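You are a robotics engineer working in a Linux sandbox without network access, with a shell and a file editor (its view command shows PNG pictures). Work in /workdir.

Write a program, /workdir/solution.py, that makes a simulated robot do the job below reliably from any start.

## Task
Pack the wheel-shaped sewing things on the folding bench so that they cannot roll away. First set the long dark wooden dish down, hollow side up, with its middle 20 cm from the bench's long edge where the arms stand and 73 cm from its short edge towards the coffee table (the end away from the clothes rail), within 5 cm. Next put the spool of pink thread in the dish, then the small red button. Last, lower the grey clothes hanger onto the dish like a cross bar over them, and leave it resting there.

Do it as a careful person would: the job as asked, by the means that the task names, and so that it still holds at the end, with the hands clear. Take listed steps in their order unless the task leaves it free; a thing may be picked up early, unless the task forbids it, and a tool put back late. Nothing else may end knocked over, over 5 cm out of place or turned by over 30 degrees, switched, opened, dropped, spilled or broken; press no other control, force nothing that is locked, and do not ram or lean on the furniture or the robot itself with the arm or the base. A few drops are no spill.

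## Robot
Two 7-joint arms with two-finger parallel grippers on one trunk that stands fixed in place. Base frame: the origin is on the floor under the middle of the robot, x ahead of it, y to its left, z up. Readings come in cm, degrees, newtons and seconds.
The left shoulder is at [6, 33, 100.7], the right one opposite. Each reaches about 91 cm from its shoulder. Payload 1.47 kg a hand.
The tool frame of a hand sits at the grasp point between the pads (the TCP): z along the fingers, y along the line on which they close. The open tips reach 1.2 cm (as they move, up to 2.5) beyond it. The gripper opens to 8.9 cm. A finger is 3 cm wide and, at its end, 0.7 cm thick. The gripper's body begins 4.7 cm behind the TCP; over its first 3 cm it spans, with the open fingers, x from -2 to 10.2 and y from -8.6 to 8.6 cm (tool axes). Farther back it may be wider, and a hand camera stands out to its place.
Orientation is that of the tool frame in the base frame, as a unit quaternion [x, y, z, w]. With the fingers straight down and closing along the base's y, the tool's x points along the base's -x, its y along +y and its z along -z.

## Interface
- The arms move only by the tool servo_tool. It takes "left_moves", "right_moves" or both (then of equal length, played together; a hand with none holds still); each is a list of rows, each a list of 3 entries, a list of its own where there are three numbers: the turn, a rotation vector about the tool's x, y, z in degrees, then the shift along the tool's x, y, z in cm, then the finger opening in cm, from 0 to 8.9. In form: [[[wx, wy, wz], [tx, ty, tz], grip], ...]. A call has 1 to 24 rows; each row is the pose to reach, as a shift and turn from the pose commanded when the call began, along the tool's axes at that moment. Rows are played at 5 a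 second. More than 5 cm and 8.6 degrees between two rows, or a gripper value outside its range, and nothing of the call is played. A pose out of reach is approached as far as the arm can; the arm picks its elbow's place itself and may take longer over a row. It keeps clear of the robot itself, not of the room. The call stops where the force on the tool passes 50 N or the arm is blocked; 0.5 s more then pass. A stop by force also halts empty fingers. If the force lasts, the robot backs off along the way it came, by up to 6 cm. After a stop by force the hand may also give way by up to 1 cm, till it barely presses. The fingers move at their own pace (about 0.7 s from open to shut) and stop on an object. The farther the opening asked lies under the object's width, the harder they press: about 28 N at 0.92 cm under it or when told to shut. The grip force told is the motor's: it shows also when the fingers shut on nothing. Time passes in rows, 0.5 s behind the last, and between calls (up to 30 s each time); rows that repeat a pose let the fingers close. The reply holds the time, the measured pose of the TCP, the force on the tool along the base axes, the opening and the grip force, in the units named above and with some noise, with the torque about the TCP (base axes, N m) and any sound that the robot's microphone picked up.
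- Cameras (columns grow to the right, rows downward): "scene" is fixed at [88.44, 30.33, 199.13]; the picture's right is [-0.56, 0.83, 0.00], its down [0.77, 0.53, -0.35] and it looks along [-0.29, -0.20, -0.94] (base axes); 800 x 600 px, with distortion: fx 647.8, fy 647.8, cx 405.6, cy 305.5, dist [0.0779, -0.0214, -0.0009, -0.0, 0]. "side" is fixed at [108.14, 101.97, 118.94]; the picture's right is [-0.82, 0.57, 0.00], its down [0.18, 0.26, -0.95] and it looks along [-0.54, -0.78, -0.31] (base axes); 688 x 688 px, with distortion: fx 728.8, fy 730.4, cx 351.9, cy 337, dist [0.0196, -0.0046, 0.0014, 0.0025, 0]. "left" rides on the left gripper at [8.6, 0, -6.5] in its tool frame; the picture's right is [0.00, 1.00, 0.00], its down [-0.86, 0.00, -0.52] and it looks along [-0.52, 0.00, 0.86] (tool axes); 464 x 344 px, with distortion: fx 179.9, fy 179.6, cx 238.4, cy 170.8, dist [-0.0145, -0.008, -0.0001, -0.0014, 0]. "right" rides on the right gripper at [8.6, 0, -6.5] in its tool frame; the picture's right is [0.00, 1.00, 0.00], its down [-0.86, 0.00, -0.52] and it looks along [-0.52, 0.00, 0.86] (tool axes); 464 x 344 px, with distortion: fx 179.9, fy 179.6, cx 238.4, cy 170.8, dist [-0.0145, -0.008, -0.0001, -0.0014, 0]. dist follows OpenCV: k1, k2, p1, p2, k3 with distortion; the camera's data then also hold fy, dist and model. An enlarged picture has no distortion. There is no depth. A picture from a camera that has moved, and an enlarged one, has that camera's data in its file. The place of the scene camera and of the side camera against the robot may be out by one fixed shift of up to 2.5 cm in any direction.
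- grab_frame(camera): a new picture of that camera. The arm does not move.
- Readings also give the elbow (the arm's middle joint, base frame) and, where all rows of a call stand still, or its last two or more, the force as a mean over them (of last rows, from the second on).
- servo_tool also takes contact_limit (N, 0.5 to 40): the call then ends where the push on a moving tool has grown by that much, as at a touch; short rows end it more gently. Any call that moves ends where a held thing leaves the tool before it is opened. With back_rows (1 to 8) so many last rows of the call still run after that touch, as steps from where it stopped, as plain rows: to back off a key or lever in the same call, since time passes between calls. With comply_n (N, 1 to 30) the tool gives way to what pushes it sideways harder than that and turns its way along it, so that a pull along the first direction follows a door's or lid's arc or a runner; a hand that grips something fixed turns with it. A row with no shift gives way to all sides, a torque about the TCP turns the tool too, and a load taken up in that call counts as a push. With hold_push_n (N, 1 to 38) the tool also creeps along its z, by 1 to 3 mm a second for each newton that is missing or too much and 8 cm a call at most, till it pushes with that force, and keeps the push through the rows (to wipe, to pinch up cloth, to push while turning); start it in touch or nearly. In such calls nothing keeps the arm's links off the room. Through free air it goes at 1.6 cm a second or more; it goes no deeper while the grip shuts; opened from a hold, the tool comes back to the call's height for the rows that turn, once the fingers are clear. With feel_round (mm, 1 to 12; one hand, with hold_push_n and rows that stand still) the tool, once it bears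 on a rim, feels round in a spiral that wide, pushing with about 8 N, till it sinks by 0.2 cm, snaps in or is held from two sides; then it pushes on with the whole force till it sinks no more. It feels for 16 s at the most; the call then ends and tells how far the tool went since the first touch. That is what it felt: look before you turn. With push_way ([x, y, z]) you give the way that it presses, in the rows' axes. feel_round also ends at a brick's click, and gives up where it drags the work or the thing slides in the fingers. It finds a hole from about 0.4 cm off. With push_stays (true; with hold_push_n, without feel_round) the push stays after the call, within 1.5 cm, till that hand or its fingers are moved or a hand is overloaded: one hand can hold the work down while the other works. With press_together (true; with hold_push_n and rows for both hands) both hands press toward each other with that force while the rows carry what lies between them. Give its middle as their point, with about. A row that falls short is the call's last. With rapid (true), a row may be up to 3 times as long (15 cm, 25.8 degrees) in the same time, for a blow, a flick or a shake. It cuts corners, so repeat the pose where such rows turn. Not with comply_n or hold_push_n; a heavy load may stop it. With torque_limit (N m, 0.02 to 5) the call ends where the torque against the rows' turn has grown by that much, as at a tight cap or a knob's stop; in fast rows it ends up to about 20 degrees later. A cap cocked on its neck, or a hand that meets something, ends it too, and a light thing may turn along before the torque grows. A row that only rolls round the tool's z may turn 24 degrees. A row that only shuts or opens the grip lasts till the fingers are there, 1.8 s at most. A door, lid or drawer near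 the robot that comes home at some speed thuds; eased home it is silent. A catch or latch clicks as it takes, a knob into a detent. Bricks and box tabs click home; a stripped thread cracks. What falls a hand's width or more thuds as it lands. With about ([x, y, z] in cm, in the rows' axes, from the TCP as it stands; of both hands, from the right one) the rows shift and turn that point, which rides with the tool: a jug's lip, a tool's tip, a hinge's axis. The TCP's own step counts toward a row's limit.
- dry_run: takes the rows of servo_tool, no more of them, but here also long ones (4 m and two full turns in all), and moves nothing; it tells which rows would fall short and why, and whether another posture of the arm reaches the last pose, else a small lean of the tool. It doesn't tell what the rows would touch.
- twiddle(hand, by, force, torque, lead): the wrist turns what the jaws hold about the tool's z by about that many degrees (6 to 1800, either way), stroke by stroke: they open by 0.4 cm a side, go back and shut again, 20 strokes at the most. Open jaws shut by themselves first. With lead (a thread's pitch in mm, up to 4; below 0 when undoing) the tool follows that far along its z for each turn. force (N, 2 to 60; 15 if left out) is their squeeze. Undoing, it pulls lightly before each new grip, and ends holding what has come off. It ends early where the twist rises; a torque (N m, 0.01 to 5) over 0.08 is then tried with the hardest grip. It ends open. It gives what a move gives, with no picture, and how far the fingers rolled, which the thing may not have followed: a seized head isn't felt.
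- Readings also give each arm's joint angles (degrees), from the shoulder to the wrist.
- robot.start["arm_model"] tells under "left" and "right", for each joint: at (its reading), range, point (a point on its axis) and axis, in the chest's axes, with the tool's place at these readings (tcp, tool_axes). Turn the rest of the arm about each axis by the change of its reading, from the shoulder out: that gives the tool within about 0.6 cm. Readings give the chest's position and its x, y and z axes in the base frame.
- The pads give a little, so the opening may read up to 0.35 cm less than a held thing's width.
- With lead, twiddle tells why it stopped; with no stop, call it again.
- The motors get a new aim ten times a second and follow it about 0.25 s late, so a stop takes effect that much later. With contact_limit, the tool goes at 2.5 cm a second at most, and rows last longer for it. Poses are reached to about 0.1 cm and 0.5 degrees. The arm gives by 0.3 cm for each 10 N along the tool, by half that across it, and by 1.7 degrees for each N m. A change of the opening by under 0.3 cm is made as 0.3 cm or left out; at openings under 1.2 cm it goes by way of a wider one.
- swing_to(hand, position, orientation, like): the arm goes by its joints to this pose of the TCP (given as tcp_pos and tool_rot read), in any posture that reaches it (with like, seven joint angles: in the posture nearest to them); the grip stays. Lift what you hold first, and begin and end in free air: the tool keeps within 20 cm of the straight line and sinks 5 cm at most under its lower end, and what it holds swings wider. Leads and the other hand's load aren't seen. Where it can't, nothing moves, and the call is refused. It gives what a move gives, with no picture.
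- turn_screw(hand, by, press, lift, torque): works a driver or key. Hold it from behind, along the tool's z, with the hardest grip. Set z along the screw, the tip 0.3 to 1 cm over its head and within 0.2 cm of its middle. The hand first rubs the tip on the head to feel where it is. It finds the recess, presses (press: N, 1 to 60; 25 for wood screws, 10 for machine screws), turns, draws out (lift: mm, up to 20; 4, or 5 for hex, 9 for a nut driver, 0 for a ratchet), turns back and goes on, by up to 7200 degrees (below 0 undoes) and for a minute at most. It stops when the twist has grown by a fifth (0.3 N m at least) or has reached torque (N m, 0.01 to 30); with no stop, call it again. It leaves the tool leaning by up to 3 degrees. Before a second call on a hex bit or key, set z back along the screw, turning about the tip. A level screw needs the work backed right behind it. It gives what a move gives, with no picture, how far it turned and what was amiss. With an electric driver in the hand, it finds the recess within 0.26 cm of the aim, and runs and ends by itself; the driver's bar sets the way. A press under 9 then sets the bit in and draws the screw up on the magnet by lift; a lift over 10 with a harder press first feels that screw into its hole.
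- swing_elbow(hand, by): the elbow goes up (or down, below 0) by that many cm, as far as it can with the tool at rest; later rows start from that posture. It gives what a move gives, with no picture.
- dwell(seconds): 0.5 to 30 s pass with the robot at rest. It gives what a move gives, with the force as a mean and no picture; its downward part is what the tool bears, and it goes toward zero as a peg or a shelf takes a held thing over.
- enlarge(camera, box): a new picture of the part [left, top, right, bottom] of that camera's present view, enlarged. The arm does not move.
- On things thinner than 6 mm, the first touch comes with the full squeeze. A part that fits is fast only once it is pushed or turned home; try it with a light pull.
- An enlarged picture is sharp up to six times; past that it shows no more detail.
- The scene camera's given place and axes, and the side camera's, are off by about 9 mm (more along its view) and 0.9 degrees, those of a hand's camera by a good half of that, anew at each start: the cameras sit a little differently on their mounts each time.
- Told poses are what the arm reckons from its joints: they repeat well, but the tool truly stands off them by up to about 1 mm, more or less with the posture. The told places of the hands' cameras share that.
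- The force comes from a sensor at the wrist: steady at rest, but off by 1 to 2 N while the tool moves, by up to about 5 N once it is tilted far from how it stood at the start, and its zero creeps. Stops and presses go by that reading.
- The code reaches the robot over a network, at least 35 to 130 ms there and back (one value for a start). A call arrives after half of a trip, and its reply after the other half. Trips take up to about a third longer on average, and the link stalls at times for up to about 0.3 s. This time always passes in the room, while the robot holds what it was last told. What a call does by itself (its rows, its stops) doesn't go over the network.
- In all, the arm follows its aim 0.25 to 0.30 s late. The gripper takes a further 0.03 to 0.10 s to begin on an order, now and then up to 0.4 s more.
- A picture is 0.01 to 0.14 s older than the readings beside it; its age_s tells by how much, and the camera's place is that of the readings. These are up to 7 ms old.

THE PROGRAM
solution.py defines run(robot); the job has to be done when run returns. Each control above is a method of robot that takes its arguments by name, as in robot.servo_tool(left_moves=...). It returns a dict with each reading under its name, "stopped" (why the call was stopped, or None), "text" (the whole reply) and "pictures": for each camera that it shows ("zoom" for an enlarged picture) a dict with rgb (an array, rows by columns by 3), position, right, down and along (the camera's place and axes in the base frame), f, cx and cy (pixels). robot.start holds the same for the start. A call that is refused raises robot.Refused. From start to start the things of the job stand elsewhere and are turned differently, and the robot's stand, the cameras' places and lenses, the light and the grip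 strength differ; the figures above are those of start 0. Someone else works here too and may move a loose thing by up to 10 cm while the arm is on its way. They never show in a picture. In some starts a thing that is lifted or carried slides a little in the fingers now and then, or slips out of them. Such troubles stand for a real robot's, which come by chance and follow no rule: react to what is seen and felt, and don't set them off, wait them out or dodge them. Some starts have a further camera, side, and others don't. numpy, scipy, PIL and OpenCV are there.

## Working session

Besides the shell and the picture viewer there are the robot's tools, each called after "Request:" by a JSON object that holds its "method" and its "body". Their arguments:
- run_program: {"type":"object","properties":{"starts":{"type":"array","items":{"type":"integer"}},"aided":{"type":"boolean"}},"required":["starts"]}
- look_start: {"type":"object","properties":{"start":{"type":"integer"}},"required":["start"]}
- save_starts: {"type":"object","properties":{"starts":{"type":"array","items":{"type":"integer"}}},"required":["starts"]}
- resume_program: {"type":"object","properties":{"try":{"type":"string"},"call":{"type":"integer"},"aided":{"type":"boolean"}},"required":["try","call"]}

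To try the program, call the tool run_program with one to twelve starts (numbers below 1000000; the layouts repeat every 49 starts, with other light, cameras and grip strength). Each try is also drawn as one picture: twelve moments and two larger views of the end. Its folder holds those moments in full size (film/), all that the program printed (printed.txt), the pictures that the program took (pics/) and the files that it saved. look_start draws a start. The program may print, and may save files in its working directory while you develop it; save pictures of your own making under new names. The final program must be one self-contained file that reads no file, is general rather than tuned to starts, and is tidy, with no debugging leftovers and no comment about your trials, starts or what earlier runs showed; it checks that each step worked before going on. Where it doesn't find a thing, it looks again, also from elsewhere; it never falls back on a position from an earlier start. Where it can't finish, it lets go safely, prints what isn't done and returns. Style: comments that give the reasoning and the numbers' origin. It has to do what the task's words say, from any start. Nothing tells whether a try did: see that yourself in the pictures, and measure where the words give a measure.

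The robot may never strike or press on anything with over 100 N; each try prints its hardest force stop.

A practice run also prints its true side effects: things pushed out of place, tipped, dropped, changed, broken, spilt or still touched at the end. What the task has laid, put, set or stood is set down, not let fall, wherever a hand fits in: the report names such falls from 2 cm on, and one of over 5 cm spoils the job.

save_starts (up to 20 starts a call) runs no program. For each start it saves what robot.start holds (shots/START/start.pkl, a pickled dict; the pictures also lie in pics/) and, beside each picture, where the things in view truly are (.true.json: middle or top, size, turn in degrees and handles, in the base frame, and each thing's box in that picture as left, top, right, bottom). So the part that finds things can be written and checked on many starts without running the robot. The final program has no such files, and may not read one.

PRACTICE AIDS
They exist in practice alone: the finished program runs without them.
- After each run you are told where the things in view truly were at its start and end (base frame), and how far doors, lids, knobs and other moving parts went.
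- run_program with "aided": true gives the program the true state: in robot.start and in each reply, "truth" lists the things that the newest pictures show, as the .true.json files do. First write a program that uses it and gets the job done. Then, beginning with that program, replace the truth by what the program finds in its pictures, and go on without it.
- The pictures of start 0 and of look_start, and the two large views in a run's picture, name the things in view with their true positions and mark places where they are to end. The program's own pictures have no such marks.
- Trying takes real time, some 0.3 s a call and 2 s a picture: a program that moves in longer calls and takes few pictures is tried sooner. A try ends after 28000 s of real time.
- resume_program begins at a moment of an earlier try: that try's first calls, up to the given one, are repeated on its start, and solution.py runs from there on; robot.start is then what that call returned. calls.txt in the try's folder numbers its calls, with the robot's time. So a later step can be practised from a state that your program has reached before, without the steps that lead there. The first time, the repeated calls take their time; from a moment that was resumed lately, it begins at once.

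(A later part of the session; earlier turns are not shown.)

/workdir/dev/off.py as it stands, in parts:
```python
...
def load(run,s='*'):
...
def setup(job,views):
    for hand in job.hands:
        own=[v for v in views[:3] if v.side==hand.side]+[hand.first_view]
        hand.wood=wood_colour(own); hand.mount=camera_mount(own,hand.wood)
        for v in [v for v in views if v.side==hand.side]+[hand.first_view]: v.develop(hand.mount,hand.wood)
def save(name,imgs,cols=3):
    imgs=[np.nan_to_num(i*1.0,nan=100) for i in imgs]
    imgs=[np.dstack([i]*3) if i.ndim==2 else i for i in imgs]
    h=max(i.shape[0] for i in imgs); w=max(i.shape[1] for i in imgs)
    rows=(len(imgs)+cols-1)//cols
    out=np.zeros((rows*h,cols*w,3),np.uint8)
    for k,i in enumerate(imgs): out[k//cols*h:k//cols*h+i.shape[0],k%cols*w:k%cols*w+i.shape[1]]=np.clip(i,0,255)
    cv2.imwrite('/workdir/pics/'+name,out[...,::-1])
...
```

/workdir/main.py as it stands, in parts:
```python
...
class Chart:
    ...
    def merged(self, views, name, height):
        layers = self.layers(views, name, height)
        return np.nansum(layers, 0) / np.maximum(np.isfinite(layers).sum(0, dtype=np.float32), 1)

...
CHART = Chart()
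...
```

```bash
cd /workdir && cat src/c_things.py
```

```text
# ------------------------------------------------------------------ the things

# A way to hold a thing: the tool's pose in the thing's frame, what speaks against it, the
# thing's width between the pads, and the opening with which to come and to let go.
Grip = namedtuple("Grip", "tool cost width opening")


def grip_from_above(point, yaw, tilt, width, opening, cost, toward_corner=0.0):
    """The fingertips' lowest corner level with `point`, their end's middle right over it.

    A tilted finger reaches lowest at one corner; `toward_corner` brings the point nearer that.
    """
    axes = pointing_down(yaw, tilt)
    over = axes @ [-np.sign(tilt) * toward_corner, 0, tip_reach(width)]
    lowest = axes @ [-np.sign(tilt) * FINGER_HALF_WIDTH, 0, tip_reach(width)]
    return Grip(Pose(point - np.r_[over[:2], lowest[2]], axes), cost, width, opening)


class Thing:
    """Something to be moved: where it was last seen, its shape and the ways to hold it."""

    name, cloud = "", None
    pose, on_dish = None, False
    lying = False  # on its side
    thin = False   # so thin that the fingertips have to feel for what it lies on
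    lift = 1.0     # the least height at which it is carried
    margin = 1.5   # kept from other things on the way
    slide = 1.5    # how much lower it can come to hang and still be in the fingers

    def points(self, pose=None):
        return (pose or self.pose)(self.cloud)

    def twins(self, pose):
        """The poses in which it looks just as in this one."""
        return [pose]

    def way_back(self, tool):
        """From the grip to where the hand waits and looks: clear over a standing spool."""
        return 6.0 * UP

    def carried(self, tool):
        """The tool's pose in the thing's frame once it hangs in the fingers."""
        return tool


class Dish(Thing):
    name, cloud, lift, margin = "dish", dish_cloud(), 3.5, 2.0

    def twins(self, pose):
        return [pose, pose @ level((0, 0, 0), 180)]

    def grips(self):
        """A pinch on the middle of the rim, for the dish is wider than the fingers open.

        The wall rises at only 25 degrees, so the fingers come in nearly level. At 60 degrees
        from the vertical the knuckles are just clear of the bench; more upright grips are
        for when the wrist would come too near the shoulder.
        """
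        grips = []
        for tilt, inset, height, cost in ((60, 5.6, 3.8, 0), (52, 5.4, 3.9, 15), (44, 5.2, 4.0, 30)):
            z = turn(tilt * X) @ -UP
            for way in (1, -1):
                axes = np.c_[way * X, np.cross(z, way * X), z]
                # The camera goes on the side away from the spool and the button, if it can.
                grips.append(Grip(Pose((0, -inset, height), axes), cost + 8 * (way > 0), 0.85, 2.7))
        return grips

    def way_back(self, tool):
        return -5.0 * tool.R[:, 2]

    def carried(self, tool):
        """Its weight turns the wall into line with the pads, 73 degrees from the vertical."""
        return tool.nudged(np.r_[0, 0, 0, (73 - angle_between(tool.R[:, 2], -UP)) * X])

    def refine(self, views, guess):
        return snap(views, guess, DISH_RIM, (2, 2, 0, 0, 0, 6), (2.0, 1.0, 0.5))

    def find(self, views, bench, dish):
        pose, met = self.refine(views, sweep_for_dish(views, bench))
        if met > 0.55:
            self.pose = pose
        return met > 0.55

    def look_closer(self, views, bench, dish):
        pose, met = self.refine(views, self.pose)
        if met > 0.6:
            self.pose = pose
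        return met > 0.6 or self.find(views, bench, dish)

    def covers(self, point, margin=0.0):
        x, y, _ = self.pose.inverse()(point)
        return abs(x) < DISH_HALF_LENGTH - margin and abs(y) < dish_half_width(x) - margin

    def floor(self, point):
        return self.pose.p[2] + dish_inside(*self.pose.inverse()(point)[:2])


class Hanger(Thing):
    name, thin, lift, margin = "hanger", True, 5.0, 3.0  # long and light, it may sag at an end
    raised = False  # not flat on the bench
    cloud = np.r_[HANGER_RODS.points + ROD_RADIUS * UP, HANGER_RODS.points - ROD_RADIUS * UP]

    def grips(self):
        """Across the straight bar: in its middle, or far enough out to stay off the dish's rim."""
        return [grip_from_above(np.array([x, 0, -ROD_RADIUS]), yaw, tilt, 0.7, 2.6, 0.8 * abs(x) + 1.2 * abs(tilt))
                for x in (0, 2, -2, 9, -9, 12, -12, 15, -15, 17, -17) for yaw in (0, 180) for tilt in range(-20, 21, 5)]

    def refine(self, views, guess, free, reaches=(2.0, 1.2, 0.7, 0.5)):
        freedom = (2, 2, 2, 10, 10, 6) if free else (2, 2, 0, 0, 0, 6)
        pose, met = snap(views, guess @ Pose(HANGER_MIDDLE), Outline(HANGER_RODS.points - HANGER_MIDDLE, HANGER_RODS.tangents),
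                         freedom, reaches, rod=True)
        return pose @ Pose(-HANGER_MIDDLE), met

    def find(self, views, bench, dish):
        """Flat on the bench if that explains the pictures, else raised or aslant."""
        pose, met = self.refine(views, sweep_for_hanger(views, bench, bench.height + ROD_RADIUS), free=False)
        self.raised = False
        if met < 0.7:
            for height in (2.7, 5.2):  # leaning on the dish, lying on it
                higher, better = self.refine(views, sweep_for_hanger(views, bench, bench.height + height), free=True)
                if better > met + 0.1 * (not self.raised) and higher(HANGER_MIDDLE)[2] > bench.height + 0.7:
                    pose, met, self.raised = higher, better, True
        if met > 0.45:
            self.pose, self.on_dish = pose, self.raised and any(dish.covers(point) for point in self.points(pose))
        return met > 0.45

    def look_closer(self, views, bench, dish):
        pose, met = self.refine(views, self.pose, free=self.raised, reaches=(1.2, 0.7, 0.5))
        if met > 0.55:
            self.pose = pose
        return met > 0.55


class Wheel(Thing):
    """Spool or button: told by its colour, and placed by drawing it over the pictures."""

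    colour, discs, can_lie = "", [], False

    @property
    def cloud(self):
        return np.concatenate([radius * CIRCLE[::2] + z * UP for radius, low, high, _ in self.discs
                               for z in np.linspace(low, high, 2 + int(high - low))])

    def resting(self, point, ground, lying, yaw=0.0):
        """Its pose over a point, on a ground of that height."""
        radius, _, top, _ = self.discs[-1]
        axes = turn(yaw * UP) @ turn(90 * lying * Y)
        return Pose(np.r_[point[:2], ground + (radius if lying else top)], axes)

    def twins(self, pose):
        yaws = (0, 180) if self.lying else range(0, 360, 15)
        return [pose.nudged(np.r_[0, 0, 0, yaw * UP]) for yaw in yaws]

    def find(self, views, bench, dish, enough=0.4):
        """Try each patch of its colour: on the bench or in the dish, standing or lying."""
        best, tried = (enough, None, None, None), []
        for view in views:
            for pixel in blobs(view, self.colour):
                for on_dish in (False, True):
                    point = view.hit(pixel, bench.height + self.discs[-1][2] + 2.5 * on_dish)
                    if bench.margin(point) < -1 or (on_dish and not dish.covers(point, -1)):
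                        continue
                    if not any(was == on_dish and np.linalg.norm(point - at) < 1.5 for at, was in tried):
                        tried.append((point, on_dish))
                        ground = dish.floor if on_dish else lambda _: bench.height
                        for score, pose, lying in self.fits(views, point, ground):
                            if score > best[0] and (not on_dish or dish.covers(pose.p)):
                                best = (score, pose, lying, on_dish)
        if best[1]:
            self.score, self.pose, self.lying, self.on_dish = best
        return best[1] is not None

    def fits(self, views, point, ground):
        patches = [Patch(view, point, self.colour) for view in views]
        for lying, yaw in [(False, 0)] + [(True, yaw) for yaw in (0, 45, 90, 135) if self.can_lie]:
            def posed(x):
                at = point + np.r_[x[:2], 0]
                return self.resting(at, ground(at), lying, yaw + x[2:].sum())

            x, score = climb(lambda x: sum(patch.match(posed(x), self.discs) for patch in patches),
                             np.array([0.6, 0.6, 20.0][:2 + lying]))
            yield score, posed(x), lying

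    def look_closer(self, views, bench, dish):
        """One picture cannot tell heights apart, so the thing is taken to be on the same ground."""
        ground = dish.floor if self.on_dish else lambda _: bench.height
        # From straight above the spool shows no pink, so its old place is tried as well.
        points = [self.pose.p] + [views[-1].hit(pixel, self.pose.p[2]) for pixel in blobs(views[-1], self.colour)]
        fits = [fit for point in points if np.linalg.norm(point - self.pose.p) < 15
                for fit in self.fits(views[-1:], point, ground)]
        score, pose, lying = max(fits, key=lambda fit: fit[0], default=(0, None, None))
        if score > 0.4:
            self.score, self.pose, self.lying = score, pose, lying
        return score > 0.4


class Spool(Wheel):
    name, colour, discs, can_lie, slide, margin = "spool", "pink", SPOOL_DISCS, True, 3.5, 1.8

    def grips(self):
        """Low on its sides when it stands; by its two ends, or across, when it lies."""
        tilts = range(-35, 36, 5)
        if not self.lying:
            return [grip_from_above(-1.35 * UP, 0, tilt, 2.8, 4.6, 0.5 * abs(tilt)) for tilt in tilts]
        upright = Pose(R=turn(-90 * Y))
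        grips = [grip_from_above(-0.9 * UP, yaw, tilt, width, width + 1.8, cost + 0.5 * abs(tilt))
                 for yaw, width, cost in ((90, 4.3, 0), (0, 2.6, 8)) for tilt in tilts]
        return [grip._replace(tool=upright @ grip.tool) for grip in grips]


class Button(Wheel):
    name, colour, discs, thin, lift = "button", "red", BUTTON_DISCS, True, 0.8

    def grips(self):
        """By its edge. A tilted fingertip meets less of that edge, so tilt weighs heavily."""
        return [grip_from_above(-0.2 * UP, 0, tilt, 2.2, 3.7, 3.0 * abs(tilt), min(0.9, 0.05 * abs(tilt)))
                for tilt in range(-30, 31, 5)]
```

```bash
cd /workdir && cat src/d_hand.py
```

```text
# ------------------------------------------------------------------ the arms

class Link:
    """The robot's controls, with the newest readings kept."""

    def __init__(self, robot):
        self.robot, self.readings = robot, robot.start

    def call(self, control, **arguments):
        try:
            reply = getattr(self.robot, control)(**arguments)
        except self.robot.Refused as refusal:
            raise Setback(f"{control} was refused: {refusal}") from refusal
        if "left_tcp_pos" in reply:
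            self.readings = reply
        return reply


class Hand:
    """One arm with its gripper and camera."""

    def __init__(self, link, side):
        self.link, self.side, self.sign = link, side, 1 if side == "left" else -1
        self.opening, self.load = FULL_OPEN, None
        self.mount = self.wood = None
        start = link.readings
        model = start["arm_model"][side]
        _, shoulder, _, elbow, wrist, _, _ = np.array(model["point"])
        self.shoulder = np.array(start["chest position"]) + shoulder @ np.array(start["chest axes"])
        self.arm_length = np.linalg.norm(elbow - shoulder) + np.linalg.norm(wrist - elbow)
        to_tcp = np.array(model["tool_axes"]) @ (model["tcp"] - wrist)
        self.wrist_behind, self.wrist_aside = to_tcp[2], np.hypot(*to_tcp[:2])
        self.first_view = View(start["pictures"][side], self.pose, self.width)

    def reading(self, name):
        return self.link.readings[f"{self.side}_{name}"]

    @property
    def pose(self):
        return Pose(self.reading("tcp_pos"), Rotation.from_quat(self.reading("tool_rot")).as_matrix())

    @property
    def width(self):
        return self.reading("grip_width")

    @property
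    def holding(self):
        return self.load is not None and self.width > self.load.width - 0.4

    def look(self):
        view = View(self.link.call("grab_frame", camera=self.side)["pictures"][self.side], self.pose, self.width)
        return view.develop(self.mount, self.wood) if self.mount else view

    def posture(self, tool):
        """With the elbow up: how far the wrist is from the shoulder, and the last joint's roll."""
        x, z = tool.R[:, 0], tool.R[:, 2]
        flange = tool.p - self.wrist_behind * z - self.shoulder
        outward = unit(flange * [1, 1, 0]) + 0.7 * UP
        outward = unit(outward - (outward @ z) * z)
        roll = np.degrees(np.arctan2(np.cross(x, outward) @ z, x @ outward))
        return np.linalg.norm(flange - self.wrist_aside * outward), roll

    def strain(self, tool):
        """Nothing for an easy pose, more near the arm's limits, infinite beyond them."""
        stretch, roll = self.posture(tool)
        slack = min(self.arm_length - stretch, stretch - 19)  # folded tighter, the arm meets itself
        # The last joint turns to 175 degrees; the rest is kept for the elbow's own swing.
        if slack < 1 or abs(roll) > 130:
            return np.inf
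        return 4 * max(0, 3 - slack) + 0.06 * abs(roll)

    def within_reach(self, tool):
        """The same pose, or one nearer to or farther from the shoulder that the arm has room for."""
        outward = unit((tool.p - self.shoulder) * [1, 1, 0])
        for _ in range(30):
            stretch = self.posture(tool)[0]
            if 25 < stretch < self.arm_length - 2.5:
                break
            tool = tool.shifted(outward if stretch < 40 else -outward)
        return tool

    def swing(self, tool):
        """Go there by the joints, into the elbow-up posture that keeps them off their limits."""
        distance, angle = self.pose.apart(tool)
        if distance < 0.5 and angle < 2:
            return
        azimuth = heading(tool.p - self.wrist_behind * tool.R[:, 2] - self.shoulder)
        like = [-self.sign * azimuth, 30, 0, 100, 0, 60 - 1.7 * angle_between(tool.R[:, 2], -UP),
                self.sign * self.posture(tool)[1]]
        self.link.call("swing_to", hand=self.side, position=tool.p.tolist(),
                       orientation=Rotation.from_matrix(tool.R).as_quat().tolist(), like=[float(a) for a in like])
        self.check_arrival(tool)

    def check_arrival(self, tool):
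        distance, angle = self.pose.apart(tool)
        if self.load and not self.holding:
            raise Setback("the thing has left the fingers")
        if distance > 1.0 or angle > 4:
            raise Setback(f"the {self.side} hand did not get there ({self.link.readings['stopped'] or 'fell short'})")

    def play(self, poses, **options):
        """Run through poses; gives why the run was stopped, if it was."""
        for first in range(0, len(poses), 24):
            steps = [self.pose.inverse() @ pose for pose in poses[first:first + 24]]
            rows = [[rotation_vector(step.R).tolist(), step.p.tolist(), self.opening] for step in steps]
            stopped = self.link.call("servo_tool", **{f"{self.side}_moves": rows}, **options)["stopped"]
            if stopped:
                return stopped
            self.check_arrival(poses[first:first + 24][-1])
        return None

    def follow(self, waypoints, pace=3.0):
        """Go through waypoints at up to `pace` cm, or twice as many degrees, a row; start and stop softly."""
        waypoints = [self.pose] + waypoints
        lengths = [max(distance, angle / 2, 1e-6)
                   for distance, angle in map(Pose.apart, waypoints, waypoints[1:])]
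        passed = np.r_[0, np.cumsum(lengths)]
        rows = int(passed[-1] / pace) + 4
        speeds = np.minimum(np.minimum(np.arange(1, rows + 1), np.arange(rows, 0, -1)), 4)
        legs = np.interp(np.cumsum(speeds) / speeds.sum() * passed[-1], passed, np.arange(len(waypoints)))
        whole = np.minimum(legs.astype(int), len(lengths) - 1)
        self.play([waypoints[i].toward(waypoints[i + 1], leg - i) for i, leg in zip(whole, legs)])
        self.check_arrival(waypoints[-1])

    def feel(self, tool, force=2.0, pace=0.3):
        """Go there slowly and stop at a touch; gives the way that was left."""
        here = self.pose
        rows = int(here.apart(tool)[0] / pace) + 1
        self.play([here.toward(tool, (i + 1) / rows) for i in range(rows)], contact_limit=force)
        return self.pose.apart(tool)[0]

    def fingers(self, opening):
        self.opening = float(np.clip(opening, 0, FULL_OPEN))
        self.link.call("servo_tool", **{f"{self.side}_moves": [[[0, 0, 0], [0, 0, 0], self.opening]] * 2})
```

```bash
cd /workdir && cat src/e_job.py
```

```text
# ------------------------------------------------------------------ the job

# One move: the hand, its grip, the thing's pose where it is taken and where it is left, and
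# whether that is on the dish.
Plan = namedtuple("Plan", "cost hand grip source target on_dish")

# Places along the dish, from its middle toward its left end. The spool stands on the
# flattest spot and the button a finger's room from it; the hanger's bar lies beyond the
# button, so that its 13 cm triangle spans both and its weight bears between bar and hook.
SPOOL_AT, BUTTON_AT, BAR_AT = 0.0, -5.2, -8.5

# The TCP's height over the bench for swings: the dish's 9.3 cm, the fingertips' 2.5 cm,
# the 5 cm that a swing may sink, and a margin.
SWING_HEIGHT = 20.0

# Seven moves do the job where all is in each other's way; the rest is for setbacks.
ROUNDS = 24


class Job:
    def __init__(self, robot):
        self.link = Link(robot)
        self.left, self.right = self.hands = Hand(self.link, "left"), Hand(self.link, "right")
        self.dish, self.spool, self.button, self.hanger = self.things = Dish(), Spool(), Button(), Hanger()
        self.bench = self.goal = self.hanger_place = None
        self.failed = []      # tool poses at which a move came to nothing
        self.to_park = set()  # what proved out of reach beside the dish and has not been moved since

    def other(self, hand):
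        return self.right if hand is self.left else self.left

    # ---- looking

    def lookout(self, hand, y, x=60.0, z=120.0, tilt=22.0):
        """A camera place over the bench. At this tilt the fingers hide only the floor before it."""
        axes = pointing_down(0, tilt)
        camera = (hand.first_view.tool.inverse() @ hand.first_view.told).p
        return hand.within_reach(Pose(np.array([x, y, z]) - axes @ camera, axes))

    def home(self, hand):
        """Wide open before its own shoulder, out of the other arm's way."""
        if hand.width < FULL_OPEN - 0.2:
            hand.fingers(FULL_OPEN)
        hand.swing(self.lookout(hand, hand.shoulder[1] + 5 * hand.sign))

    def look_from(self, hand, *place):
        hand.swing(self.lookout(hand, *place))
        view = hand.look()
        self.home(hand)
        return view

    def overview(self):
        """Three pictures from above: from each side and from the middle."""
        for hand in self.hands:
            self.home(hand)
        return [self.left.look(), self.right.look(), self.look_from(self.right, 0.0)]

    def more_views(self, views):
        """The views, and then ever more: from farther out, from low before the bench, from the ends."""
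        yield views
        for place in ((12.0, 72.0, 112.0, 15.0), (15.0, 42.0, 106.0, 55.0), (58.0, 55.0, 115.0, 25.0)):
            views += [self.look_from(hand, hand.sign * place[0], *place[1:]) for hand in self.hands]
            yield views

    def survey(self):
        """Set up the cameras, then measure the bench by eye and its height by touch."""
        views = self.overview()
        for hand, own in ((self.left, views[:1]), (self.right, views[1:])):
            own = own + [hand.first_view]
            hand.wood = wood_colour(own)
            hand.mount = camera_mount(own, hand.wood)
            for view in own:
                view.develop(hand.mount, hand.wood)
        for _ in self.more_views(views):
            self.bench = Bench(views, bench_height(views + [hand.first_view for hand in self.hands]))
            if self.bench.plain:
                break
        else:
            raise DeadEnd("the bench's edges are nowhere plain to see")
        self.find_all(views)
        self.hanger_place = self.hanger.pose
        self.bench = Bench(views, self.touch_bench())
        self.goal = self.bench.frame @ level((FROM_LONG_EDGE, FROM_SHORT_EDGE, 0), 90)

    def touch_bench(self):
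        obstacles = np.concatenate([thing.points() for thing in self.things])
        boxes = hand_boxes(3.0)
        for point in self.bare_spots(np.array([self.bench.frame.p[0] + 10, -10, 0])):
            for hand in self.hands:
                tool = Pose(point + tip_reach(3.0) * UP, pointing_down(heading(point - hand.shoulder), 0))
                if hand.strain(tool) < 5 and min(hand_gap(tool.shifted(z * UP), boxes, obstacles) for z in (0, 5)) > 4:
                    hand.swing(self.aloft(hand, tool))
                    hand.opening = 3.0
                    hand.follow([tool.shifted(5 * UP)])
                    hand.feel(tool.shifted(-4 * UP), force=3.0)
                    height = hand.pose.p[2] - tip_reach(hand.width)
                    self.withdraw(hand, 6 * UP)
                    if abs(height - self.bench.height) > 2.5:
                        raise Setback("touch and pictures disagree on the bench's height")
                    return height
        raise Setback("there is no bare spot to touch the bench")

    def views_for(self, thing, views):
        """The thread is near the button in colour, so the spool is blanked out while that is sought."""
        return [view.without([self.spool.points()]) for view in views] if thing is self.button else views

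    def find_all(self, views):
        more = self.more_views(views)
        next(more)
        for thing in self.things:
            while not thing.find(self.views_for(thing, views), self.bench, self.dish):
                if not next(more, None):
                    raise DeadEnd(f"the {thing.name} is nowhere to be seen")
        self.bench.note_bare_wood(views)

    def bare_spots(self, near):
        """Bare places with room for the fingers, the nearest first; those by an edge come later."""
        points = CHART.points(self.bench.height)[::4, ::4][self.bench.room[::4, ::4] > 4.0]
        cost = np.linalg.norm((points - near)[:, :2], axis=1) + 2 * np.maximum(0, 9 - self.bench.margin(points))
        return points[np.argsort(cost)]

    # ---- planning a move

    def aloft(self, hand, tool):
        return hand.within_reach(Pose(np.r_[tool.p[:2], max(tool.p[2], self.bench.height + SWING_HEIGHT)], tool.R))

    def surroundings(self, thing, on_dish=False, poses=None):
        """The other things' points: those to keep off altogether, and those it rests on.

        `poses` puts some of them where they are going to be, or leaves them out with None.
        """
        poses = {other: other.pose for other in self.things if other is not thing} | (poses or {})
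        clouds = {other: other.points(pose) for other, pose in poses.items() if pose}
        under = clouds.pop(self.dish) if on_dish else np.empty((0, 3))
        return np.concatenate([np.empty((0, 3)), *clouds.values()]), under

    def pose_cost(self, hand, thing, grip, pose, surroundings):
        """What speaks against holding the thing at a pose, coming from above; infinite if it can't be."""
        tool = pose @ grip.tool
        waiting = tool.shifted(thing.way_back(tool))
        cost = max(hand.strain(tool), hand.strain(waiting))
        if cost == np.inf:
            return cost
        boxes = hand_boxes(grip.opening)
        if tool(corners(boxes[-1]))[:, 2].min() < self.bench.height + 2.5:  # the camera, over cloth
            return np.inf
        loose, under = (points[np.linalg.norm(points - tool.p, axis=1) < 20] for points in surroundings)
        aloft = self.aloft(hand, waiting)
        path = [tool, tool.shifted((waiting.p - tool.p) / 2), waiting, waiting.shifted((aloft.p - waiting.p) / 3)]
        gap = min(min(hand_gap(at, boxes, loose) for at in path), hand_gap(tool, boxes[2:], under))
        if gap < 0.3:
            return np.inf
        tried = sum(np.all(np.less(tool.apart(failed), (2, 25))) for failed in self.failed)
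        return cost + 10 * max(0, 2.5 - gap) + 80 * max(0, 0.9 - gap) + 20 * tried

    def grip_cost(self, thing, grip, pose):
        """A fingertip that comes down on laundry would pinch that up too."""
        tip = (pose @ grip.tool)(tip_reach(grip.width) * UP)
        on_laundry = thing.thin and self.bench.is_covered(tip) and not self.dish.covers(tip, -2)
        return grip.cost + 60 * on_laundry

    def plan(self, thing, targets=None, on_dish=False, source=None, poses=None):
        """The easiest way to take a thing and leave it in one of the (cost, pose) targets, or None."""
        at_source = self.surroundings(thing, thing.on_dish and not source, poses)
        at_target = self.surroundings(thing, on_dish, poses)
        best = Plan(np.inf, None, None, None, None, on_dish)
        for grip in sorted(thing.grips(), key=lambda grip: grip.cost):
            for hand in self.hands:
                if grip.cost >= best.cost:
                    break
                takes = [(self.pose_cost(hand, thing, grip, pose, at_source), pose)
                         for pose in thing.twins(source or thing.pose)]
                cost, taken = min(takes, key=lambda entry: entry[0])
                cost += self.grip_cost(thing, grip, taken)
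                if targets is None and cost < best.cost:
                    best = Plan(cost, hand, grip, taken, None, on_dish)
                for extra, target in targets or []:
                    # Past 150 degrees the short way round may lead through the last joint's stop.
                    if cost + extra < best.cost and (angle := taken.apart(target)[1]) < 150:
                        total = cost + extra + 0.05 * angle + self.pose_cost(hand, thing, grip, target, at_target)
                        if total < best.cost:
                            best = Plan(total, hand, grip, taken, target, on_dish)
        return best if best.hand else None

    def bench_plan(self, thing, pose, poses=None):
        return self.plan(thing, [(0, twin) for twin in thing.twins(pose)], poses=poses)

    def packing_plan(self, thing, source=None, poses=None):
        """Into or onto the dish, with the dish where it is or where `poses` has it."""
        dish = (poses or {}).get(self.dish, self.dish.pose)
        return self.plan(thing, self.places_in_dish(thing, dish), True, source, poses)

    def places_in_dish(self, thing, dish):
        """Poses for a thing in or on the dish, each with what speaks against it."""
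        dish = min(self.dish.twins(dish), key=lambda twin: -twin.R[1, 0])  # x toward the left
        spool, button = dish.inverse()([self.spool.pose.p, self.button.pose.p])[:, 0]
        if thing is self.hanger:
            # Crosswise, its bar on both rims and its hook on the rising floor, which leaves it level.
            way = 1 if spool > button - 1.5 else -1
            bar = np.clip(spool - way * SPOOL_AT, -2.5, 2.5) + way * BAR_AT
            return [(0, dish @ level((bar, 0, dish_inside(bar, 7.0) + ROD_RADIUS), -90 * way))]
        along = SPOOL_AT
        if thing is self.button:
            spool = spool if self.spool.on_dish else SPOOL_AT
            along = spool + BUTTON_AT * (1 if spool > -2 else -1) * (1.15 if self.spool.lying else 1)
        rest = dish @ thing.resting(along * X, dish_inside(along, 1.0), thing.lying)
        places = [(0, twin) for twin in thing.twins(rest)]
        if thing is self.button:
            # It may be put down aslant, a little higher, where the arm needs that to reach.
            places += [(0.7 * tilt, twin.shifted(0.015 * tilt * UP) @ Pose(R=turn(-tilt * Y)))
                       for tilt in (10, 20, 30) for _, twin in places]
        return places

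    def route(self, thing, grip, stops, poses=None):
        """Tool poses that take a thing from stop to stop, and by how much to lift each.

        The lifts are as low as what lies in between allows, so that a slip is a short fall.
        """
        obstacles, held = self.surroundings(thing, poses=poses)[0], thing.carried(grip.tool)
        tree, boxes, load = cKDTree(obstacles), hand_boxes(grip.width), held.inverse()(thing.cloud)
        stops = [stop @ held for stop in stops]
        tools = stops[:1]
        for start, end in zip(stops, stops[1:]):
            distance, angle = start.apart(end)
            count = int(max(distance / 1.5, angle / 4)) + 1
            tools += [start.toward(end, (i + 1) / count) for i in range(count)]

        def blocked(tool):
            near = tree.query(tool(load), distance_upper_bound=thing.margin)[0].min() < np.inf
            return near or hand_gap(tool, boxes, obstacles[tree.query_ball_point(tool.p, 20)]) < 1.5

        lifts = np.array([next((lift + 0.5 for lift in np.arange(14, thing.lift, -0.5) if blocked(tool.shifted(lift * UP))),
                               thing.lift) for tool in tools])
        steps = np.arange(len(tools))
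        steps_apart = np.maximum(abs(steps - steps[:, None]) - 1, 0)
        return tools, (lifts - steps_apart).max(1)  # rise ahead of time, by 1 cm a step

    def lowest_route(self, thing, grip, start, plan):
        """Straight, or for spool and button by way of the middle of the dish's rim, where that is lowest."""
        start = Pose(np.r_[start.p[:2], plan.source.p[2]], start.R)
        ways = [[start, plan.target]]
        if isinstance(thing, Wheel) and plan.on_dish:
            side = np.sign(self.dish.pose.inverse()(start.p)[1]) * self.dish.pose.R[:, 1]
            ways.append([start, Pose(np.r_[(plan.target.p + 10 * side)[:2], start.p[2]], plan.target.R), plan.target])
        routes = [[tool.shifted(lift * UP) for tool, lift in zip(*self.route(thing, grip, stops))] for stops in ways]
        return min(routes, key=lambda route: max(tool.p[2] for tool in route) + 0.1 * len(route))

    # ---- clearing the way

    def clear_of_dish(self, points, dish):
        """The least distance, seen from above, from points to the dish at a pose."""
        return cKDTree(self.dish.points(dish)[:, :2]).query(np.atleast_2d(points)[:, :2])[0].min()

    def in_the_way(self, wheel, pose, slack=12.0):
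        """Whether spool or button, at this pose, hinders the dish's move or is hard to pack afterwards."""
        other = self.button if wheel is self.spool else self.spool
        placed = self.dish_placed()
        dish = self.dish.pose if placed else self.goal
        if self.clear_of_dish(pose.p, dish) < 4.0 - slack / 10:
            return True
        then = {self.dish: dish, other: None}
        take = self.plan(wheel, source=pose, poses=then)
        if not take or take.cost > 15 + 2 * slack or not self.packing_plan(wheel, pose, then):
            return True
        free = None if placed else self.bench_plan(self.dish, dish, {other: None, wheel: None})
        if not free:
            return False
        now = {other: None, wheel: pose}
        plan = self.bench_plan(self.dish, dish, now)
        return (not plan or plan.cost > free.cost + 1 + slack
                or self.route(self.dish, plan.grip, [plan.source, plan.target], now)[1].max() > 4 + slack / 12)

    def stuck(self, wheel):
        """Whether it lies so near the dish that the fingers cannot get at it."""
        if wheel.on_dish or self.clear_of_dish(wheel.pose.p, self.dish.pose) > 8:
            return False
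        other = self.button if wheel is self.spool else self.spool
        now, freed = self.plan(wheel, poses={other: None}), self.plan(wheel, poses={other: None, self.dish: None})
        return freed is not None and (not now or now.cost > freed.cost + 45)

    def parking_plan(self, thing):
        """To a place on the bench where it is out of the way, or None."""
        if not self.plan(thing):
            return None
        if thing is self.hanger:
            places = [self.hanger_place]
        elif thing is self.dish:
            # To the left along the bare strip of the bench.
            places = (self.goal @ Pose((along, 2, 0)) for along in range(15, 55, 5))
            places = (pose for pose in places if self.clear_of_dish([self.spool.pose.p, self.button.pose.p], pose) > 7)
        else:
            others = cKDTree(self.surroundings(thing)[0][:, :2])
            places = (thing.resting(point, self.bench.height, thing.lying, heading(self.goal.R[:, 0]))
                      for point in self.bare_spots(thing.pose.p)[:400] if others.query(point[:2])[0] > 4.5)
            places = (pose for pose in places if not self.in_the_way(thing, pose, slack=0))
        return next(filter(None, (self.bench_plan(thing, pose) for pose in places)), None)

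    # ---- moving things

    def withdraw(self, hand, by):
        hand.follow([hand.pose.shifted(by)], pace=1.5)
        hand.follow([self.aloft(hand, hand.pose)])

    def transfer(self, thing, plan):
        try:
            plan = self.approach(thing, plan)
            self.take(thing, plan)
            self.to_park.discard(thing)
            self.put(thing, plan)
        except Setback:
            self.failed.append(plan.source @ plan.grip.tool)
            if plan.hand.holding:
                self.put(thing, plan._replace(target=plan.source, on_dish=False))
            raise

    def approach(self, thing, plan):
        """Go to wait just before the thing, and see that it lies where the plan has it."""
        hand, other = plan.hand, self.other(plan.hand)
        self.home(other)
        if thing is self.dish:
            hand.swing(self.lookout(hand, thing.pose.p[1], thing.pose.p[0] - 1, self.bench.height + 33, 25))
            plan = self.check(thing, plan, [hand.look()])
        tool = plan.source @ plan.grip.tool
        waiting = tool.shifted(thing.way_back(tool))
        hand.swing(self.aloft(hand, waiting))
        hand.opening = plan.grip.opening
        hand.follow([waiting], pace=2.0)
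        if thing is self.dish:
            # From this low the dish's rim is dark on dark, so the other hand looks from above.
            self.check(thing, plan, [self.look_from(other, thing.pose.p[1] + 32 * other.sign)])
            return plan
        # A raised hanger has no known height, which takes a second view.
        views = [hand.look()] + ([other.look()] if thing is self.hanger and thing.raised else [])
        return self.check(thing, plan, views)

    def check(self, thing, plan, views):
        """The plan for where the thing shows now; a setback unless that is near where it was."""
        lying = thing.lying
        if not thing.look_closer(self.views_for(thing, views), self.bench, self.dish):
            raise Setback(f"the {thing.name} is no longer where it was")
        if isinstance(thing, Wheel) and not thing.lying:
            source = Pose(thing.pose.p, plan.source.R)
        else:
            source = min(thing.twins(thing.pose), key=lambda twin: twin.apart(plan.source)[1])
        moved, angle = (source @ plan.grip.tool).apart(plan.source @ plan.grip.tool)
        if moved > 2 or angle > (25 if lying else 10) or lying != thing.lying:
            raise Setback(f"the {thing.name} has been moved")
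        return plan._replace(source=source)

    def take(self, thing, plan):
        hand, grip = plan.hand, plan.grip
        tool = plan.source @ grip.tool
        hand.follow([tool.shifted(thing.way_back(tool))], pace=1.0)
        try:
            if thing.thin:
                # Down until the fingertips touch what it lies on, then just off that again.
                if hand.feel(tool.shifted(-1.0 * UP), force=2.5) > 2.0:
                    raise Setback(f"the fingers met something over the {thing.name}")
                hand.follow([hand.pose.shifted(0.05 * UP)])
            elif hand.feel(tool) > 0.8:
                raise Setback(f"the fingers met something beside the {thing.name}")
            hand.fingers(grip.width - 1.0)  # 0.92 cm under its width gives the full squeeze
            if not -0.4 < hand.width - grip.width < 0.6:
                raise Setback(f"the fingers did not close on the {thing.name}")
        except Setback:
            hand.fingers(grip.opening)
            self.withdraw(hand, thing.way_back(tool))
            raise
        hand.load = grip._replace(tool=plan.source.inverse() @ hand.pose, width=min(hand.width, grip.width))

    def put(self, thing, plan):
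        hand, target = plan.hand, plan.target
        start = hand.pose @ hand.load.tool.inverse()
        if thing is self.hanger and start.p[2] < self.bench.height + 1:
            start = self.draw_out(hand, start)
        route = self.lowest_route(thing, hand.load, start, plan)
        hand.follow(route[:1], pace=1.0)
        hand.follow(route[1:], pace=2.0)
        if plan.on_dish:
            target = self.aim(thing, hand, target)
        tool = target @ hand.load.tool
        above = Pose(np.r_[tool.p[:2], max(hand.pose.p[2], tool.p[2] + thing.lift)], tool.R)
        hand.follow([above], pace=1.0)
        if thing is self.dish:
            early = hand.feel(tool, force=12.0)  # enough to rock it down onto both ends of its skids
        else:
            early = hand.feel(tool.shifted(-1.5 * UP), force=1.5, pace=0.2) - 1.5
        if early > thing.slide:
            hand.follow([above], pace=1.0)
            raise Setback(f"the {thing.name} met something on the way down")
        opening, hand.load = hand.load.opening, None
        hand.fingers(opening - 0.5 * thing.thin)
        self.withdraw(hand, thing.way_back(hand.pose))

    def draw_out(self, hand, hanger):
        """Draw the hanger out from under the dish's overhang, the shortest way that keeps it on the bench."""
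        points = self.hanger.points(hanger)
        for shift in (distance * way for distance in range(16) for way in CIRCLE[::2]):
            if self.clear_of_dish(points + shift, self.dish.pose) > 2 and self.bench.margin(hanger(HANGER_MIDDLE) + shift) > 4:
                if shift.any():
                    hand.follow([hand.pose.shifted(0.7 * UP), hand.pose.shifted(0.7 * UP + shift)], pace=1.0)
                return hanger.shifted(shift)
        return hanger

    def aim(self, thing, hand, target):
        """Over the dish, see where exactly it is and how the hanger sits in the fingers."""
        views, before = [hand.look(), self.other(hand).look()], self.dish.pose
        dish, met = self.dish.refine(views, before)
        if met < 0.4 or dish.apart(before)[0] > 2.5:
            raise Setback("the dish is no longer where it was")
        if thing is self.hanger:
            held, met = thing.refine(views, hand.pose @ hand.load.tool.inverse(), free=True)
            if met > 0.45:
                hand.load = hand.load._replace(tool=held.inverse() @ hand.pose)
        return dish @ before.inverse() @ target

    def let_go(self):
        """Set down whatever is still held, right below, and raise both hands."""
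        for hand in self.hands if self.bench else []:
            try:
                tilted = angle_between(hand.pose.R[:, 2], -UP) > 40
                if hand.holding:
                    opening, hand.load = hand.load.opening, None
                    hand.feel(Pose(np.r_[hand.pose.p[:2], self.bench.height + 2], hand.pose.R), force=5.0)
                    hand.fingers(opening)
                hand.load = None
                if hand.pose.p[2] < self.bench.height + SWING_HEIGHT - 1:
                    self.withdraw(hand, -5 * hand.pose.R[:, 2] if tilted else 5 * UP)
            except Setback as setback:
                print(f"While letting go: {setback}.")

    # ---- deciding

    def dish_placed(self):
        """While it is empty, half the tolerance is asked; later all but the cameras' error."""
        limit = TOLERANCE - 0.8 if self.spool.on_dish else TOLERANCE / 2
        return np.linalg.norm((self.dish.pose.p - self.goal.p)[:2]) < limit

    def hanger_rests(self):
        """Across the dish and clear of the bench, with spool and button under its span."""
        pose = self.hanger.pose
        under = pose.inverse()([self.spool.pose.p, self.button.pose.p])
        return (self.hanger.on_dish and self.dish.covers(pose(HANGER_MIDDLE), 2)
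                and abs(pose.R[:, 0] @ self.dish.pose.R[:, 0]) < 0.5
                and self.hanger.points()[:, 2].min() > self.bench.height + 1.5
                and np.all((under[:, 1] > -1) & (under[:, 1] < 15)))

    def still_to_place(self):
        """The things that are not where the task wants them, in the task's order."""
        if not self.goal:
            return list(self.things)
        placed = self.dish_placed(), self.spool.on_dish, self.button.on_dish, self.hanger_rests()
        return [thing for thing, is_placed in zip(self.things, placed) if not is_placed]

    def next_move(self):
        """The thing to move next, and how."""
        wheels = self.spool, self.button
        stuck = [wheel for wheel in wheels if self.stuck(wheel)]
        thing = self.dish if stuck else self.still_to_place()[0]
        # What got onto the dish before its turn comes off again, the topmost first.
        for later in self.things[:self.things.index(thing):-1]:
            if later.on_dish:
                return later, self.parking_plan(later)
        if thing is not self.dish:
            return thing, self.packing_plan(thing) or self.parking_plan(thing)
        self.to_park.update(stuck if self.dish_placed() else [])
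        hindering = [wheel for wheel in wheels if wheel in self.to_park or self.in_the_way(wheel, wheel.pose)]
        for wheel in hindering:
            if wheel not in stuck and (plan := self.parking_plan(wheel)):
                return wheel, plan
        if any(wheel in hindering for wheel in stuck):
            return thing, self.parking_plan(thing)
        return thing, self.bench_plan(thing, self.goal)

    def work(self):
        for _ in range(ROUNDS):
            try:
                if not self.goal:
                    self.survey()
                self.find_all(self.overview())
                if not self.still_to_place():
                    return
                thing, plan = self.next_move()
                if not plan:
                    raise DeadEnd(f"there is no way to move the {thing.name}")
                self.transfer(thing, plan)
            except Setback as setback:
                print(f"Looking again: {setback}.")
                self.let_go()
        raise DeadEnd("there were too many setbacks")


def run(robot):
    job = Job(robot)
    try:
        job.work()
        print("Done: the dish is at its place with spool and button in it and the hanger across.")
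    except DeadEnd as reason:
        job.let_go()
        print(f"Stopped, for {reason}. Not in place:", ", ".join(thing.name for thing in job.still_to_place()))
```

```bash
cd /workdir && cat dev/hooks.py dev/off.py dev/sim.py dev/lg.sh dev/summ.py; ls runs runs/011 runs/011/* | head -80
```

```text
# ===== development hooks =====
import pickle as _pk, time as _tm, traceback as _tb
_LOG=[]; _BRIEF=[]
def _f(p): return np.round(p,2).tolist()
def _truth(job,name):
    return next((t for t in _J[2] if name in t['name']),None)
def _desc(job,t):
    if t.pose is None: return t.name+' None'
    p=t.pose((0,10.75,0)) if t.name=='hanger' else t.pose.p
    s=f"{t.name} {_f(p)} yaw {heading(t.pose.R[:,0 if not getattr(t,'lying',0) else 2]):.1f}"
    if t.name=='hanger': s+=f' tilt {angle_between(t.pose.R[:,2],UP):.1f} raised {t.raised}'
    if t.on_dish: s+=' ON'
    if getattr(t,'lying',0): s+=' LYING'
    if hasattr(t,'score'): s+=f' sc {t.score:.2f}'
    tr=_truth(job,t.name)
    if tr: s+=f" | err {_f(p[:2]-tr['centre'][:2])} z {tr['centre'][2]} yaw {tr['yaw']} tilt {tr['tilt']}"
    return s
def _wrap(cls,name,after):
    old=getattr(cls,name)
    def new(self,*a,**k):
        t=_tm.process_time(); r=old(self,*a,**k); after(self,r,_tm.process_time()-t,*a,**k); return r
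    setattr(cls,name,new)
_N=[0]; _SEEN={}
def _call(self,r,dt,control,**k):
    _N[0]+=1
    for t in r.get('truth',[]):
        if 'centre' in t and t['name'] in ('wooden dish','thread spool','button','clothes hanger'):
            o=_SEEN.get(t['name']); j=_J[0]
            held=_J[1] is not None and _J[1].name in t['name'] and any(h.load for h in j.hands)
            if o and not held and (np.linalg.norm(np.subtract(o['centre'],t['centre']))>0.25 or abs(o['tilt']-t['tilt'])>3): print(f"      ~~ {t['name']} {o['centre']} yaw {o['yaw']} tilt {o['tilt']} -> {t['centre']} yaw {t['yaw']} tilt {t['tilt']}")
            _SEEN[t['name']]=t
    if control=='grab_frame':
        c=k['camera']; P=r['pictures'][c]
        _LOG.append(dict(n=_N[0],side=c,jpg=cv2.imencode('.png',P['rgb'])[1],pic={a:b for a,b in P.items() if a!='rgb'},p=self.readings[c+'_tcp_pos'],q=self.readings[c+'_tool_rot'],w=self.readings[c+'_grip_width'],truth=r.get('truth')))
        if 'truth' in r: _J[2]=r['truth']
        print(f'   #{_N[0]} pic {c}'); return
    if 'truth' in r: _J[2]=r['truth']
    h=k.get('hand') or ('left' if 'left_moves' in k else 'right'); L=self.readings
    R=Rotation.from_quat(L[h+'_tool_rot']).as_matrix()
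    ex=''
    job=_J[0]; hd=job.left if h=='left' else job.right
    if hd.load and 'truth' in r and _J[1]:
        tr=_truth(job,_J[1].name)
        if tr: ex=f" held {_f(hd.pose.inverse()(tr['centre']))} tilt {tr['tilt']}"
    print(f"   #{_N[0]} t{L['time_s']} {control[:5]} {h} {L[h+'_tcp_pos']} yaw {heading(R[:,0]):.0f} tilt {angle_between(R[:,2],-UP):.0f} F{L[h+'_contact_force']} w{L[h+'_grip_width']} q{[round(a) for a in L[h+'_joint angles']]}{ex} {(r['stopped'] or '')[:90]}")
_J=[None,None,[]]
_wrap(Link,'call',_call)
_wrap(Job,'find_all',lambda s,r,dt,*a:print(f'FOUND ({dt:.1f}s)\n  '+'\n  '.join(_desc(s,t) for t in s.things)))
_wrap(Job,'survey',lambda s,r,dt:print(f'BENCH ({dt:.1f}s)',_f(s.bench.frame.p),round(heading(s.bench.frame.R[:,0]),2),'goal',_f(s.goal.p),[(_f(h.mount.p),_f(rotation_vector(h.mount.R))) for h in s.hands]))
_wrap(Job,'touch_bench',lambda s,r,dt:print('TOUCH',round(r,2),'stereo',s.bench.height))
def _nm(s,r,dt):
    t,p=r; _J[1]=t; on=p and (p.on_dish or (t is s.dish and p.target.apart(s.goal)[0]<1))
    if p: a=p.source@p.grip.tool; b=p.target@p.grip.tool; print(f'PLAN ({dt:.1f}s) {t.name} {p.hand.side} cost {p.cost:.0f} from {_f(a.p)} yaw {heading(a.R[:,0]):.0f} tilt {angle_between(a.R[:,2],-UP):.0f} to {_f(b.p)} yaw {heading(b.R[:,0]):.0f} tilt {angle_between(b.R[:,2],-UP):.0f} on {on}')
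    _BRIEF.append(t.name[0].upper() if on else t.name[0])
_wrap(Job,'next_move',_nm)
_wrap(Job,'check',lambda s,r,dt,t,*a:print('  CHECK',_desc(s,t)))
_oa=Job.aim
def _aim(s,t,h,tg):
    g=h.load; r=_oa(s,t,h,tg); print('  AIM shift',_f(r.p-tg.p),'grip change',_f(h.load.tool.apart(g.tool))); return r
Job.aim=_aim
_osnap=snap
def snap(views,pose,shape,*a,**k):
    r=_osnap(views,pose,shape,*a,**k); print(f'    snap {len(shape.points)} met {r[1]:.2f} shift {_f(r[0].apart(pose))}'); return r
_oi=Job.__init__
def _init(s,robot): _oi(s,robot); _J[0]=s
Job.__init__=_init
_os=Setback.__init__
def _si(s,m): _os(s,m); _BRIEF.append('['+m[:70]+']')
Setback.__init__=_si
_run=run
def run(robot):
    import sys,io,contextlib
    buf=io.StringIO()
    try:
        with contextlib.redirect_stdout(buf): _run(robot)
    except Exception: buf.write(_tb.format_exc()); raise
    finally:
        open('log.txt','w').write(buf.getvalue())
        _pk.dump((dict(robot.start),_LOG),open('views.pkl','wb'))
        print(' '.join(_BRIEF),'=>',buf.getvalue().strip().split('\n')[-1].split(':')[0][:200])
import sys,pickle,glob
sys.path.insert(0,'/workdir')
from main import *
import main
def load(run,s='*'):
    d=glob.glob(f'/workdir/runs/{int(run):03d}_start{s}')[0]
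    start,log=pickle.load(open(d+'/views.pkl','rb'))
    views=[]
    for e in log:
        pic=dict(e['pic']); pic['rgb']=cv2.imdecode(e['jpg'],1)
        v=View(pic,Pose(e['p'],Rotation.from_quat(e['q']).as_matrix()),e['w']); v.side=e['side']; v.n=e['n']; v.truth=e['truth']; views.append(v)
    class R: pass
    r=R(); r.start=start
    job=Job(r)
    return job,views
def setup(job,views):
    for hand in job.hands:
        own=[v for v in views[:3] if v.side==hand.side]+[hand.first_view]
        hand.wood=wood_colour(own); hand.mount=camera_mount(own,hand.wood)
        for v in [v for v in views if v.side==hand.side]+[hand.first_view]: v.develop(hand.mount,hand.wood)
def save(name,imgs,cols=3):
    imgs=[np.nan_to_num(i*1.0,nan=100) for i in imgs]
    imgs=[np.dstack([i]*3) if i.ndim==2 else i for i in imgs]
    h=max(i.shape[0] for i in imgs); w=max(i.shape[1] for i in imgs)
    rows=(len(imgs)+cols-1)//cols
    out=np.zeros((rows*h,cols*w,3),np.uint8)
    for k,i in enumerate(imgs): out[k//cols*h:k//cols*h+i.shape[0],k%cols*w:k%cols*w+i.shape[1]]=np.clip(i,0,255)
    cv2.imwrite('/workdir/pics/'+name,out[...,::-1])
def draw(v,pts,col=(0,255,0),img=None,k=1):
    img=cv2.resize(v.rgb,None,fx=k,fy=k,interpolation=cv2.INTER_CUBIC) if img is None else img
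    for p in v.project(pts): cv2.circle(img,(int(round((p[0]+.5)*k-.5)),int(round((p[1]+.5)*k-.5))),1,col,-1)
    return img
def cmap(v): return np.dstack([v.maps['red']+v.maps['pink'],v.maps['white'],v.maps['pink']+v.maps['white']])*255
# offline planner test on the true layouts
import sys; sys.path.insert(0,'/workdir/dev')
from off import *
import json,time
class B(Bench):
    def __init__(s,X0,Y0):
        s.height=76.; s.frame=level((X0-13,Y0-66,76)); s.on_top=s.margin(CHART.points(76))>0; s.X0=X0
    def upd(s,job):
        bare=s.on_top&(CHART.xy[...,0]<s.X0+14); s.covered=s.on_top&~bare
        t=cKDTree(np.concatenate([t.points() for t in job.things])[:,:2])
        bare&=t.query(CHART.xy)[0]>0.9
        s.room=ndimage.distance_transform_edt(bare)*.5
def make(s):
    st=pickle.load(open(f'/workdir/shots/{s}/start.pkl','rb')); T={}
    for f in glob.glob(f'/workdir/shots/{s}/pics/*.true.json'):
        for t in json.load(open(f))['things']: T[t['name']]=t
    class R: pass
    r=R(); r.start=st; job=Job(r)
    X0,Y0=T['front of the bench']['top'][:2]; job.bench=B(X0,Y0)
    job.goal=level((X0+7,Y0+7,76),90)
    job.dish.pose=level(T['wooden dish']['centre'][:2]+[76],T['wooden dish']['yaw'])
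    job.spool.pose=level(T['thread spool']['centre']); job.button.pose=level(T['button']['centre'])
    job.hanger_place=job.hanger.pose=level((X0-13+17.9,Y0-40,76.35),90)
    return job
def play(job,rng=None):
    out=[]
    for i in range(12):
        job.bench.upd(job)
        if not job.still_to_place(): break
        t0=time.time(); t,p=job.next_move()
        if not p: out.append('DEAD '+t.name); break
        lift=max(x.p[2] for x in job.lowest_route(t,p.grip,p.source,p))-(p.source@p.grip.tool).p[2]; job.to_park.discard(t)
        a,b=p.source@p.grip.tool,p.target@p.grip.tool
        on=p.on_dish or (t is job.dish and p.target.apart(job.goal)[0]<1)
        out.append(f"{t.name[0].upper() if on else t.name[0]}{p.hand.side[0]}:{p.cost:.0f},t{angle_between(a.R[:,2],-UP):.0f}/{angle_between(b.R[:,2],-UP):.0f},l{lift:.0f}"+(f',{time.time()-t0:.0f}s' if time.time()-t0>3 else ''))
        t.pose=p.target if not isinstance(t,Wheel) else Pose(p.target.p); t.on_dish=p.on_dish
        if rng is not None: t.pose=t.pose.shifted(np.r_[rng.normal(0,.3 if t is not job.dish else .6,2),0])
    return out
if __name__=='__main__':
    rng=np.random.default_rng(0)
    for s in map(int,sys.argv[1:]) if sys.argv[1:] else range(36):
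        job=make(s); print(s,f'X{job.bench.X0:.0f}',' '.join(play(job,rng)),flush=True)
# usage: lg.sh run start from to  -> log without home/overview noise
f=/workdir/runs/$(printf %03d $1)_start$2/log.txt
awk -v a=${3:-0} -v b=${4:-9999} '{ if ($1 ~ /^#/) n=substr($1,2)+0; if (n>=a && n<=b) print }' $f | grep -v -E 'tilt 22 |pic (left|right)' | sed -e 's/stopped in row \([0-9]*\) (.* hand): the force on the tool.*/TOUCH@\1/' | cut -c1-210
import json,glob,pickle,numpy as np
for s in range(36):
    T={}
    for f in glob.glob(f'shots/{s}/pics/*.true.json'):
        for t in json.load(open(f))['things']: T[t['name']]=t
    d=pickle.load(open(f'shots/{s}/start.pkl','rb'))
    o=f'{s:2d} '
    for n in ['wooden dish','thread spool','button','clothes hanger']:
        t=T.get(n)
        o+= f"{n[-5:]} {t['centre']} y{t['yaw']:.0f} t{t['tilt']} | " if t else n+' none | '
    b=T.get('front of the bench')
    print(o, b['top'],b['yaw'], set(T)-{'wooden dish','thread spool','button','clothes hanger','front of the bench'})
print()
for s in range(36):
    T={}
    for f in glob.glob(f'shots/{s}/pics/*.true.json'):
        for t in json.load(open(f))['things']: T[t['name']]=t
    d=pickle.load(open(f'shots/{s}/start.pkl','rb'))
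    print(s,[T[n]['size'] for n in ['wooden dish','thread spool','button','clothes hanger']],d['chest position'],d['left_tcp_pos'],d['right_tcp_pos'],d['pictures']['scene']['position'],round(d['pictures']['scene']['f']),round(d['pictures']['left']['f']),d['pictures']['left']['rgb'].shape[:2],d['pictures']['scene']['rgb'].shape[:2])
runs:
003_start0
004_start0
005_start0
006_start0
007_start0
008_start0
009_start0
010_start0
010_start3
010_start5
010_start6
011_start1
011_start11
011_start18
011_start2
011_start21
011_start24
011_start33
011_start7ls: cannot access 'runs/011': No such file or directory
ls: cannot access 'runs/011/*': No such file or directory
```

```bash
cd /workdir && cat > dev/b1.py <<'E'
import sys; sys.path.insert(0,'/workdir/dev')
from off import *
imgs=[]
for run,s in ((11,2),(11,1),(11,11),(11,33),(10,0)):
    job,views=load(run,s); setup(job,views); v=views[:3]
    for x in v:
        r,g,b=cv2.split(cv2.GaussianBlur(x.rgb,(0,0),0.7)/np.float32(job.left.wood if x.side=='left' else job.right.wood))
        x.maps['bluish']=np.where(np.isnan(x.maps['light']),np.nan,(b-g)/(b+g+0.15))
    L=CHART.merged(v,'light',76); B=CHART.merged(v,'bluish',76)
    imgs+= [np.flipud(np.fliplr(L))*200, np.flipud(np.fliplr(B))*1500+60, cv2.resize(v[1].rgb,(202,150))]
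save('o.png',imgs,3)
E
python3 dev/b1.py
```

```text
(no output)
```

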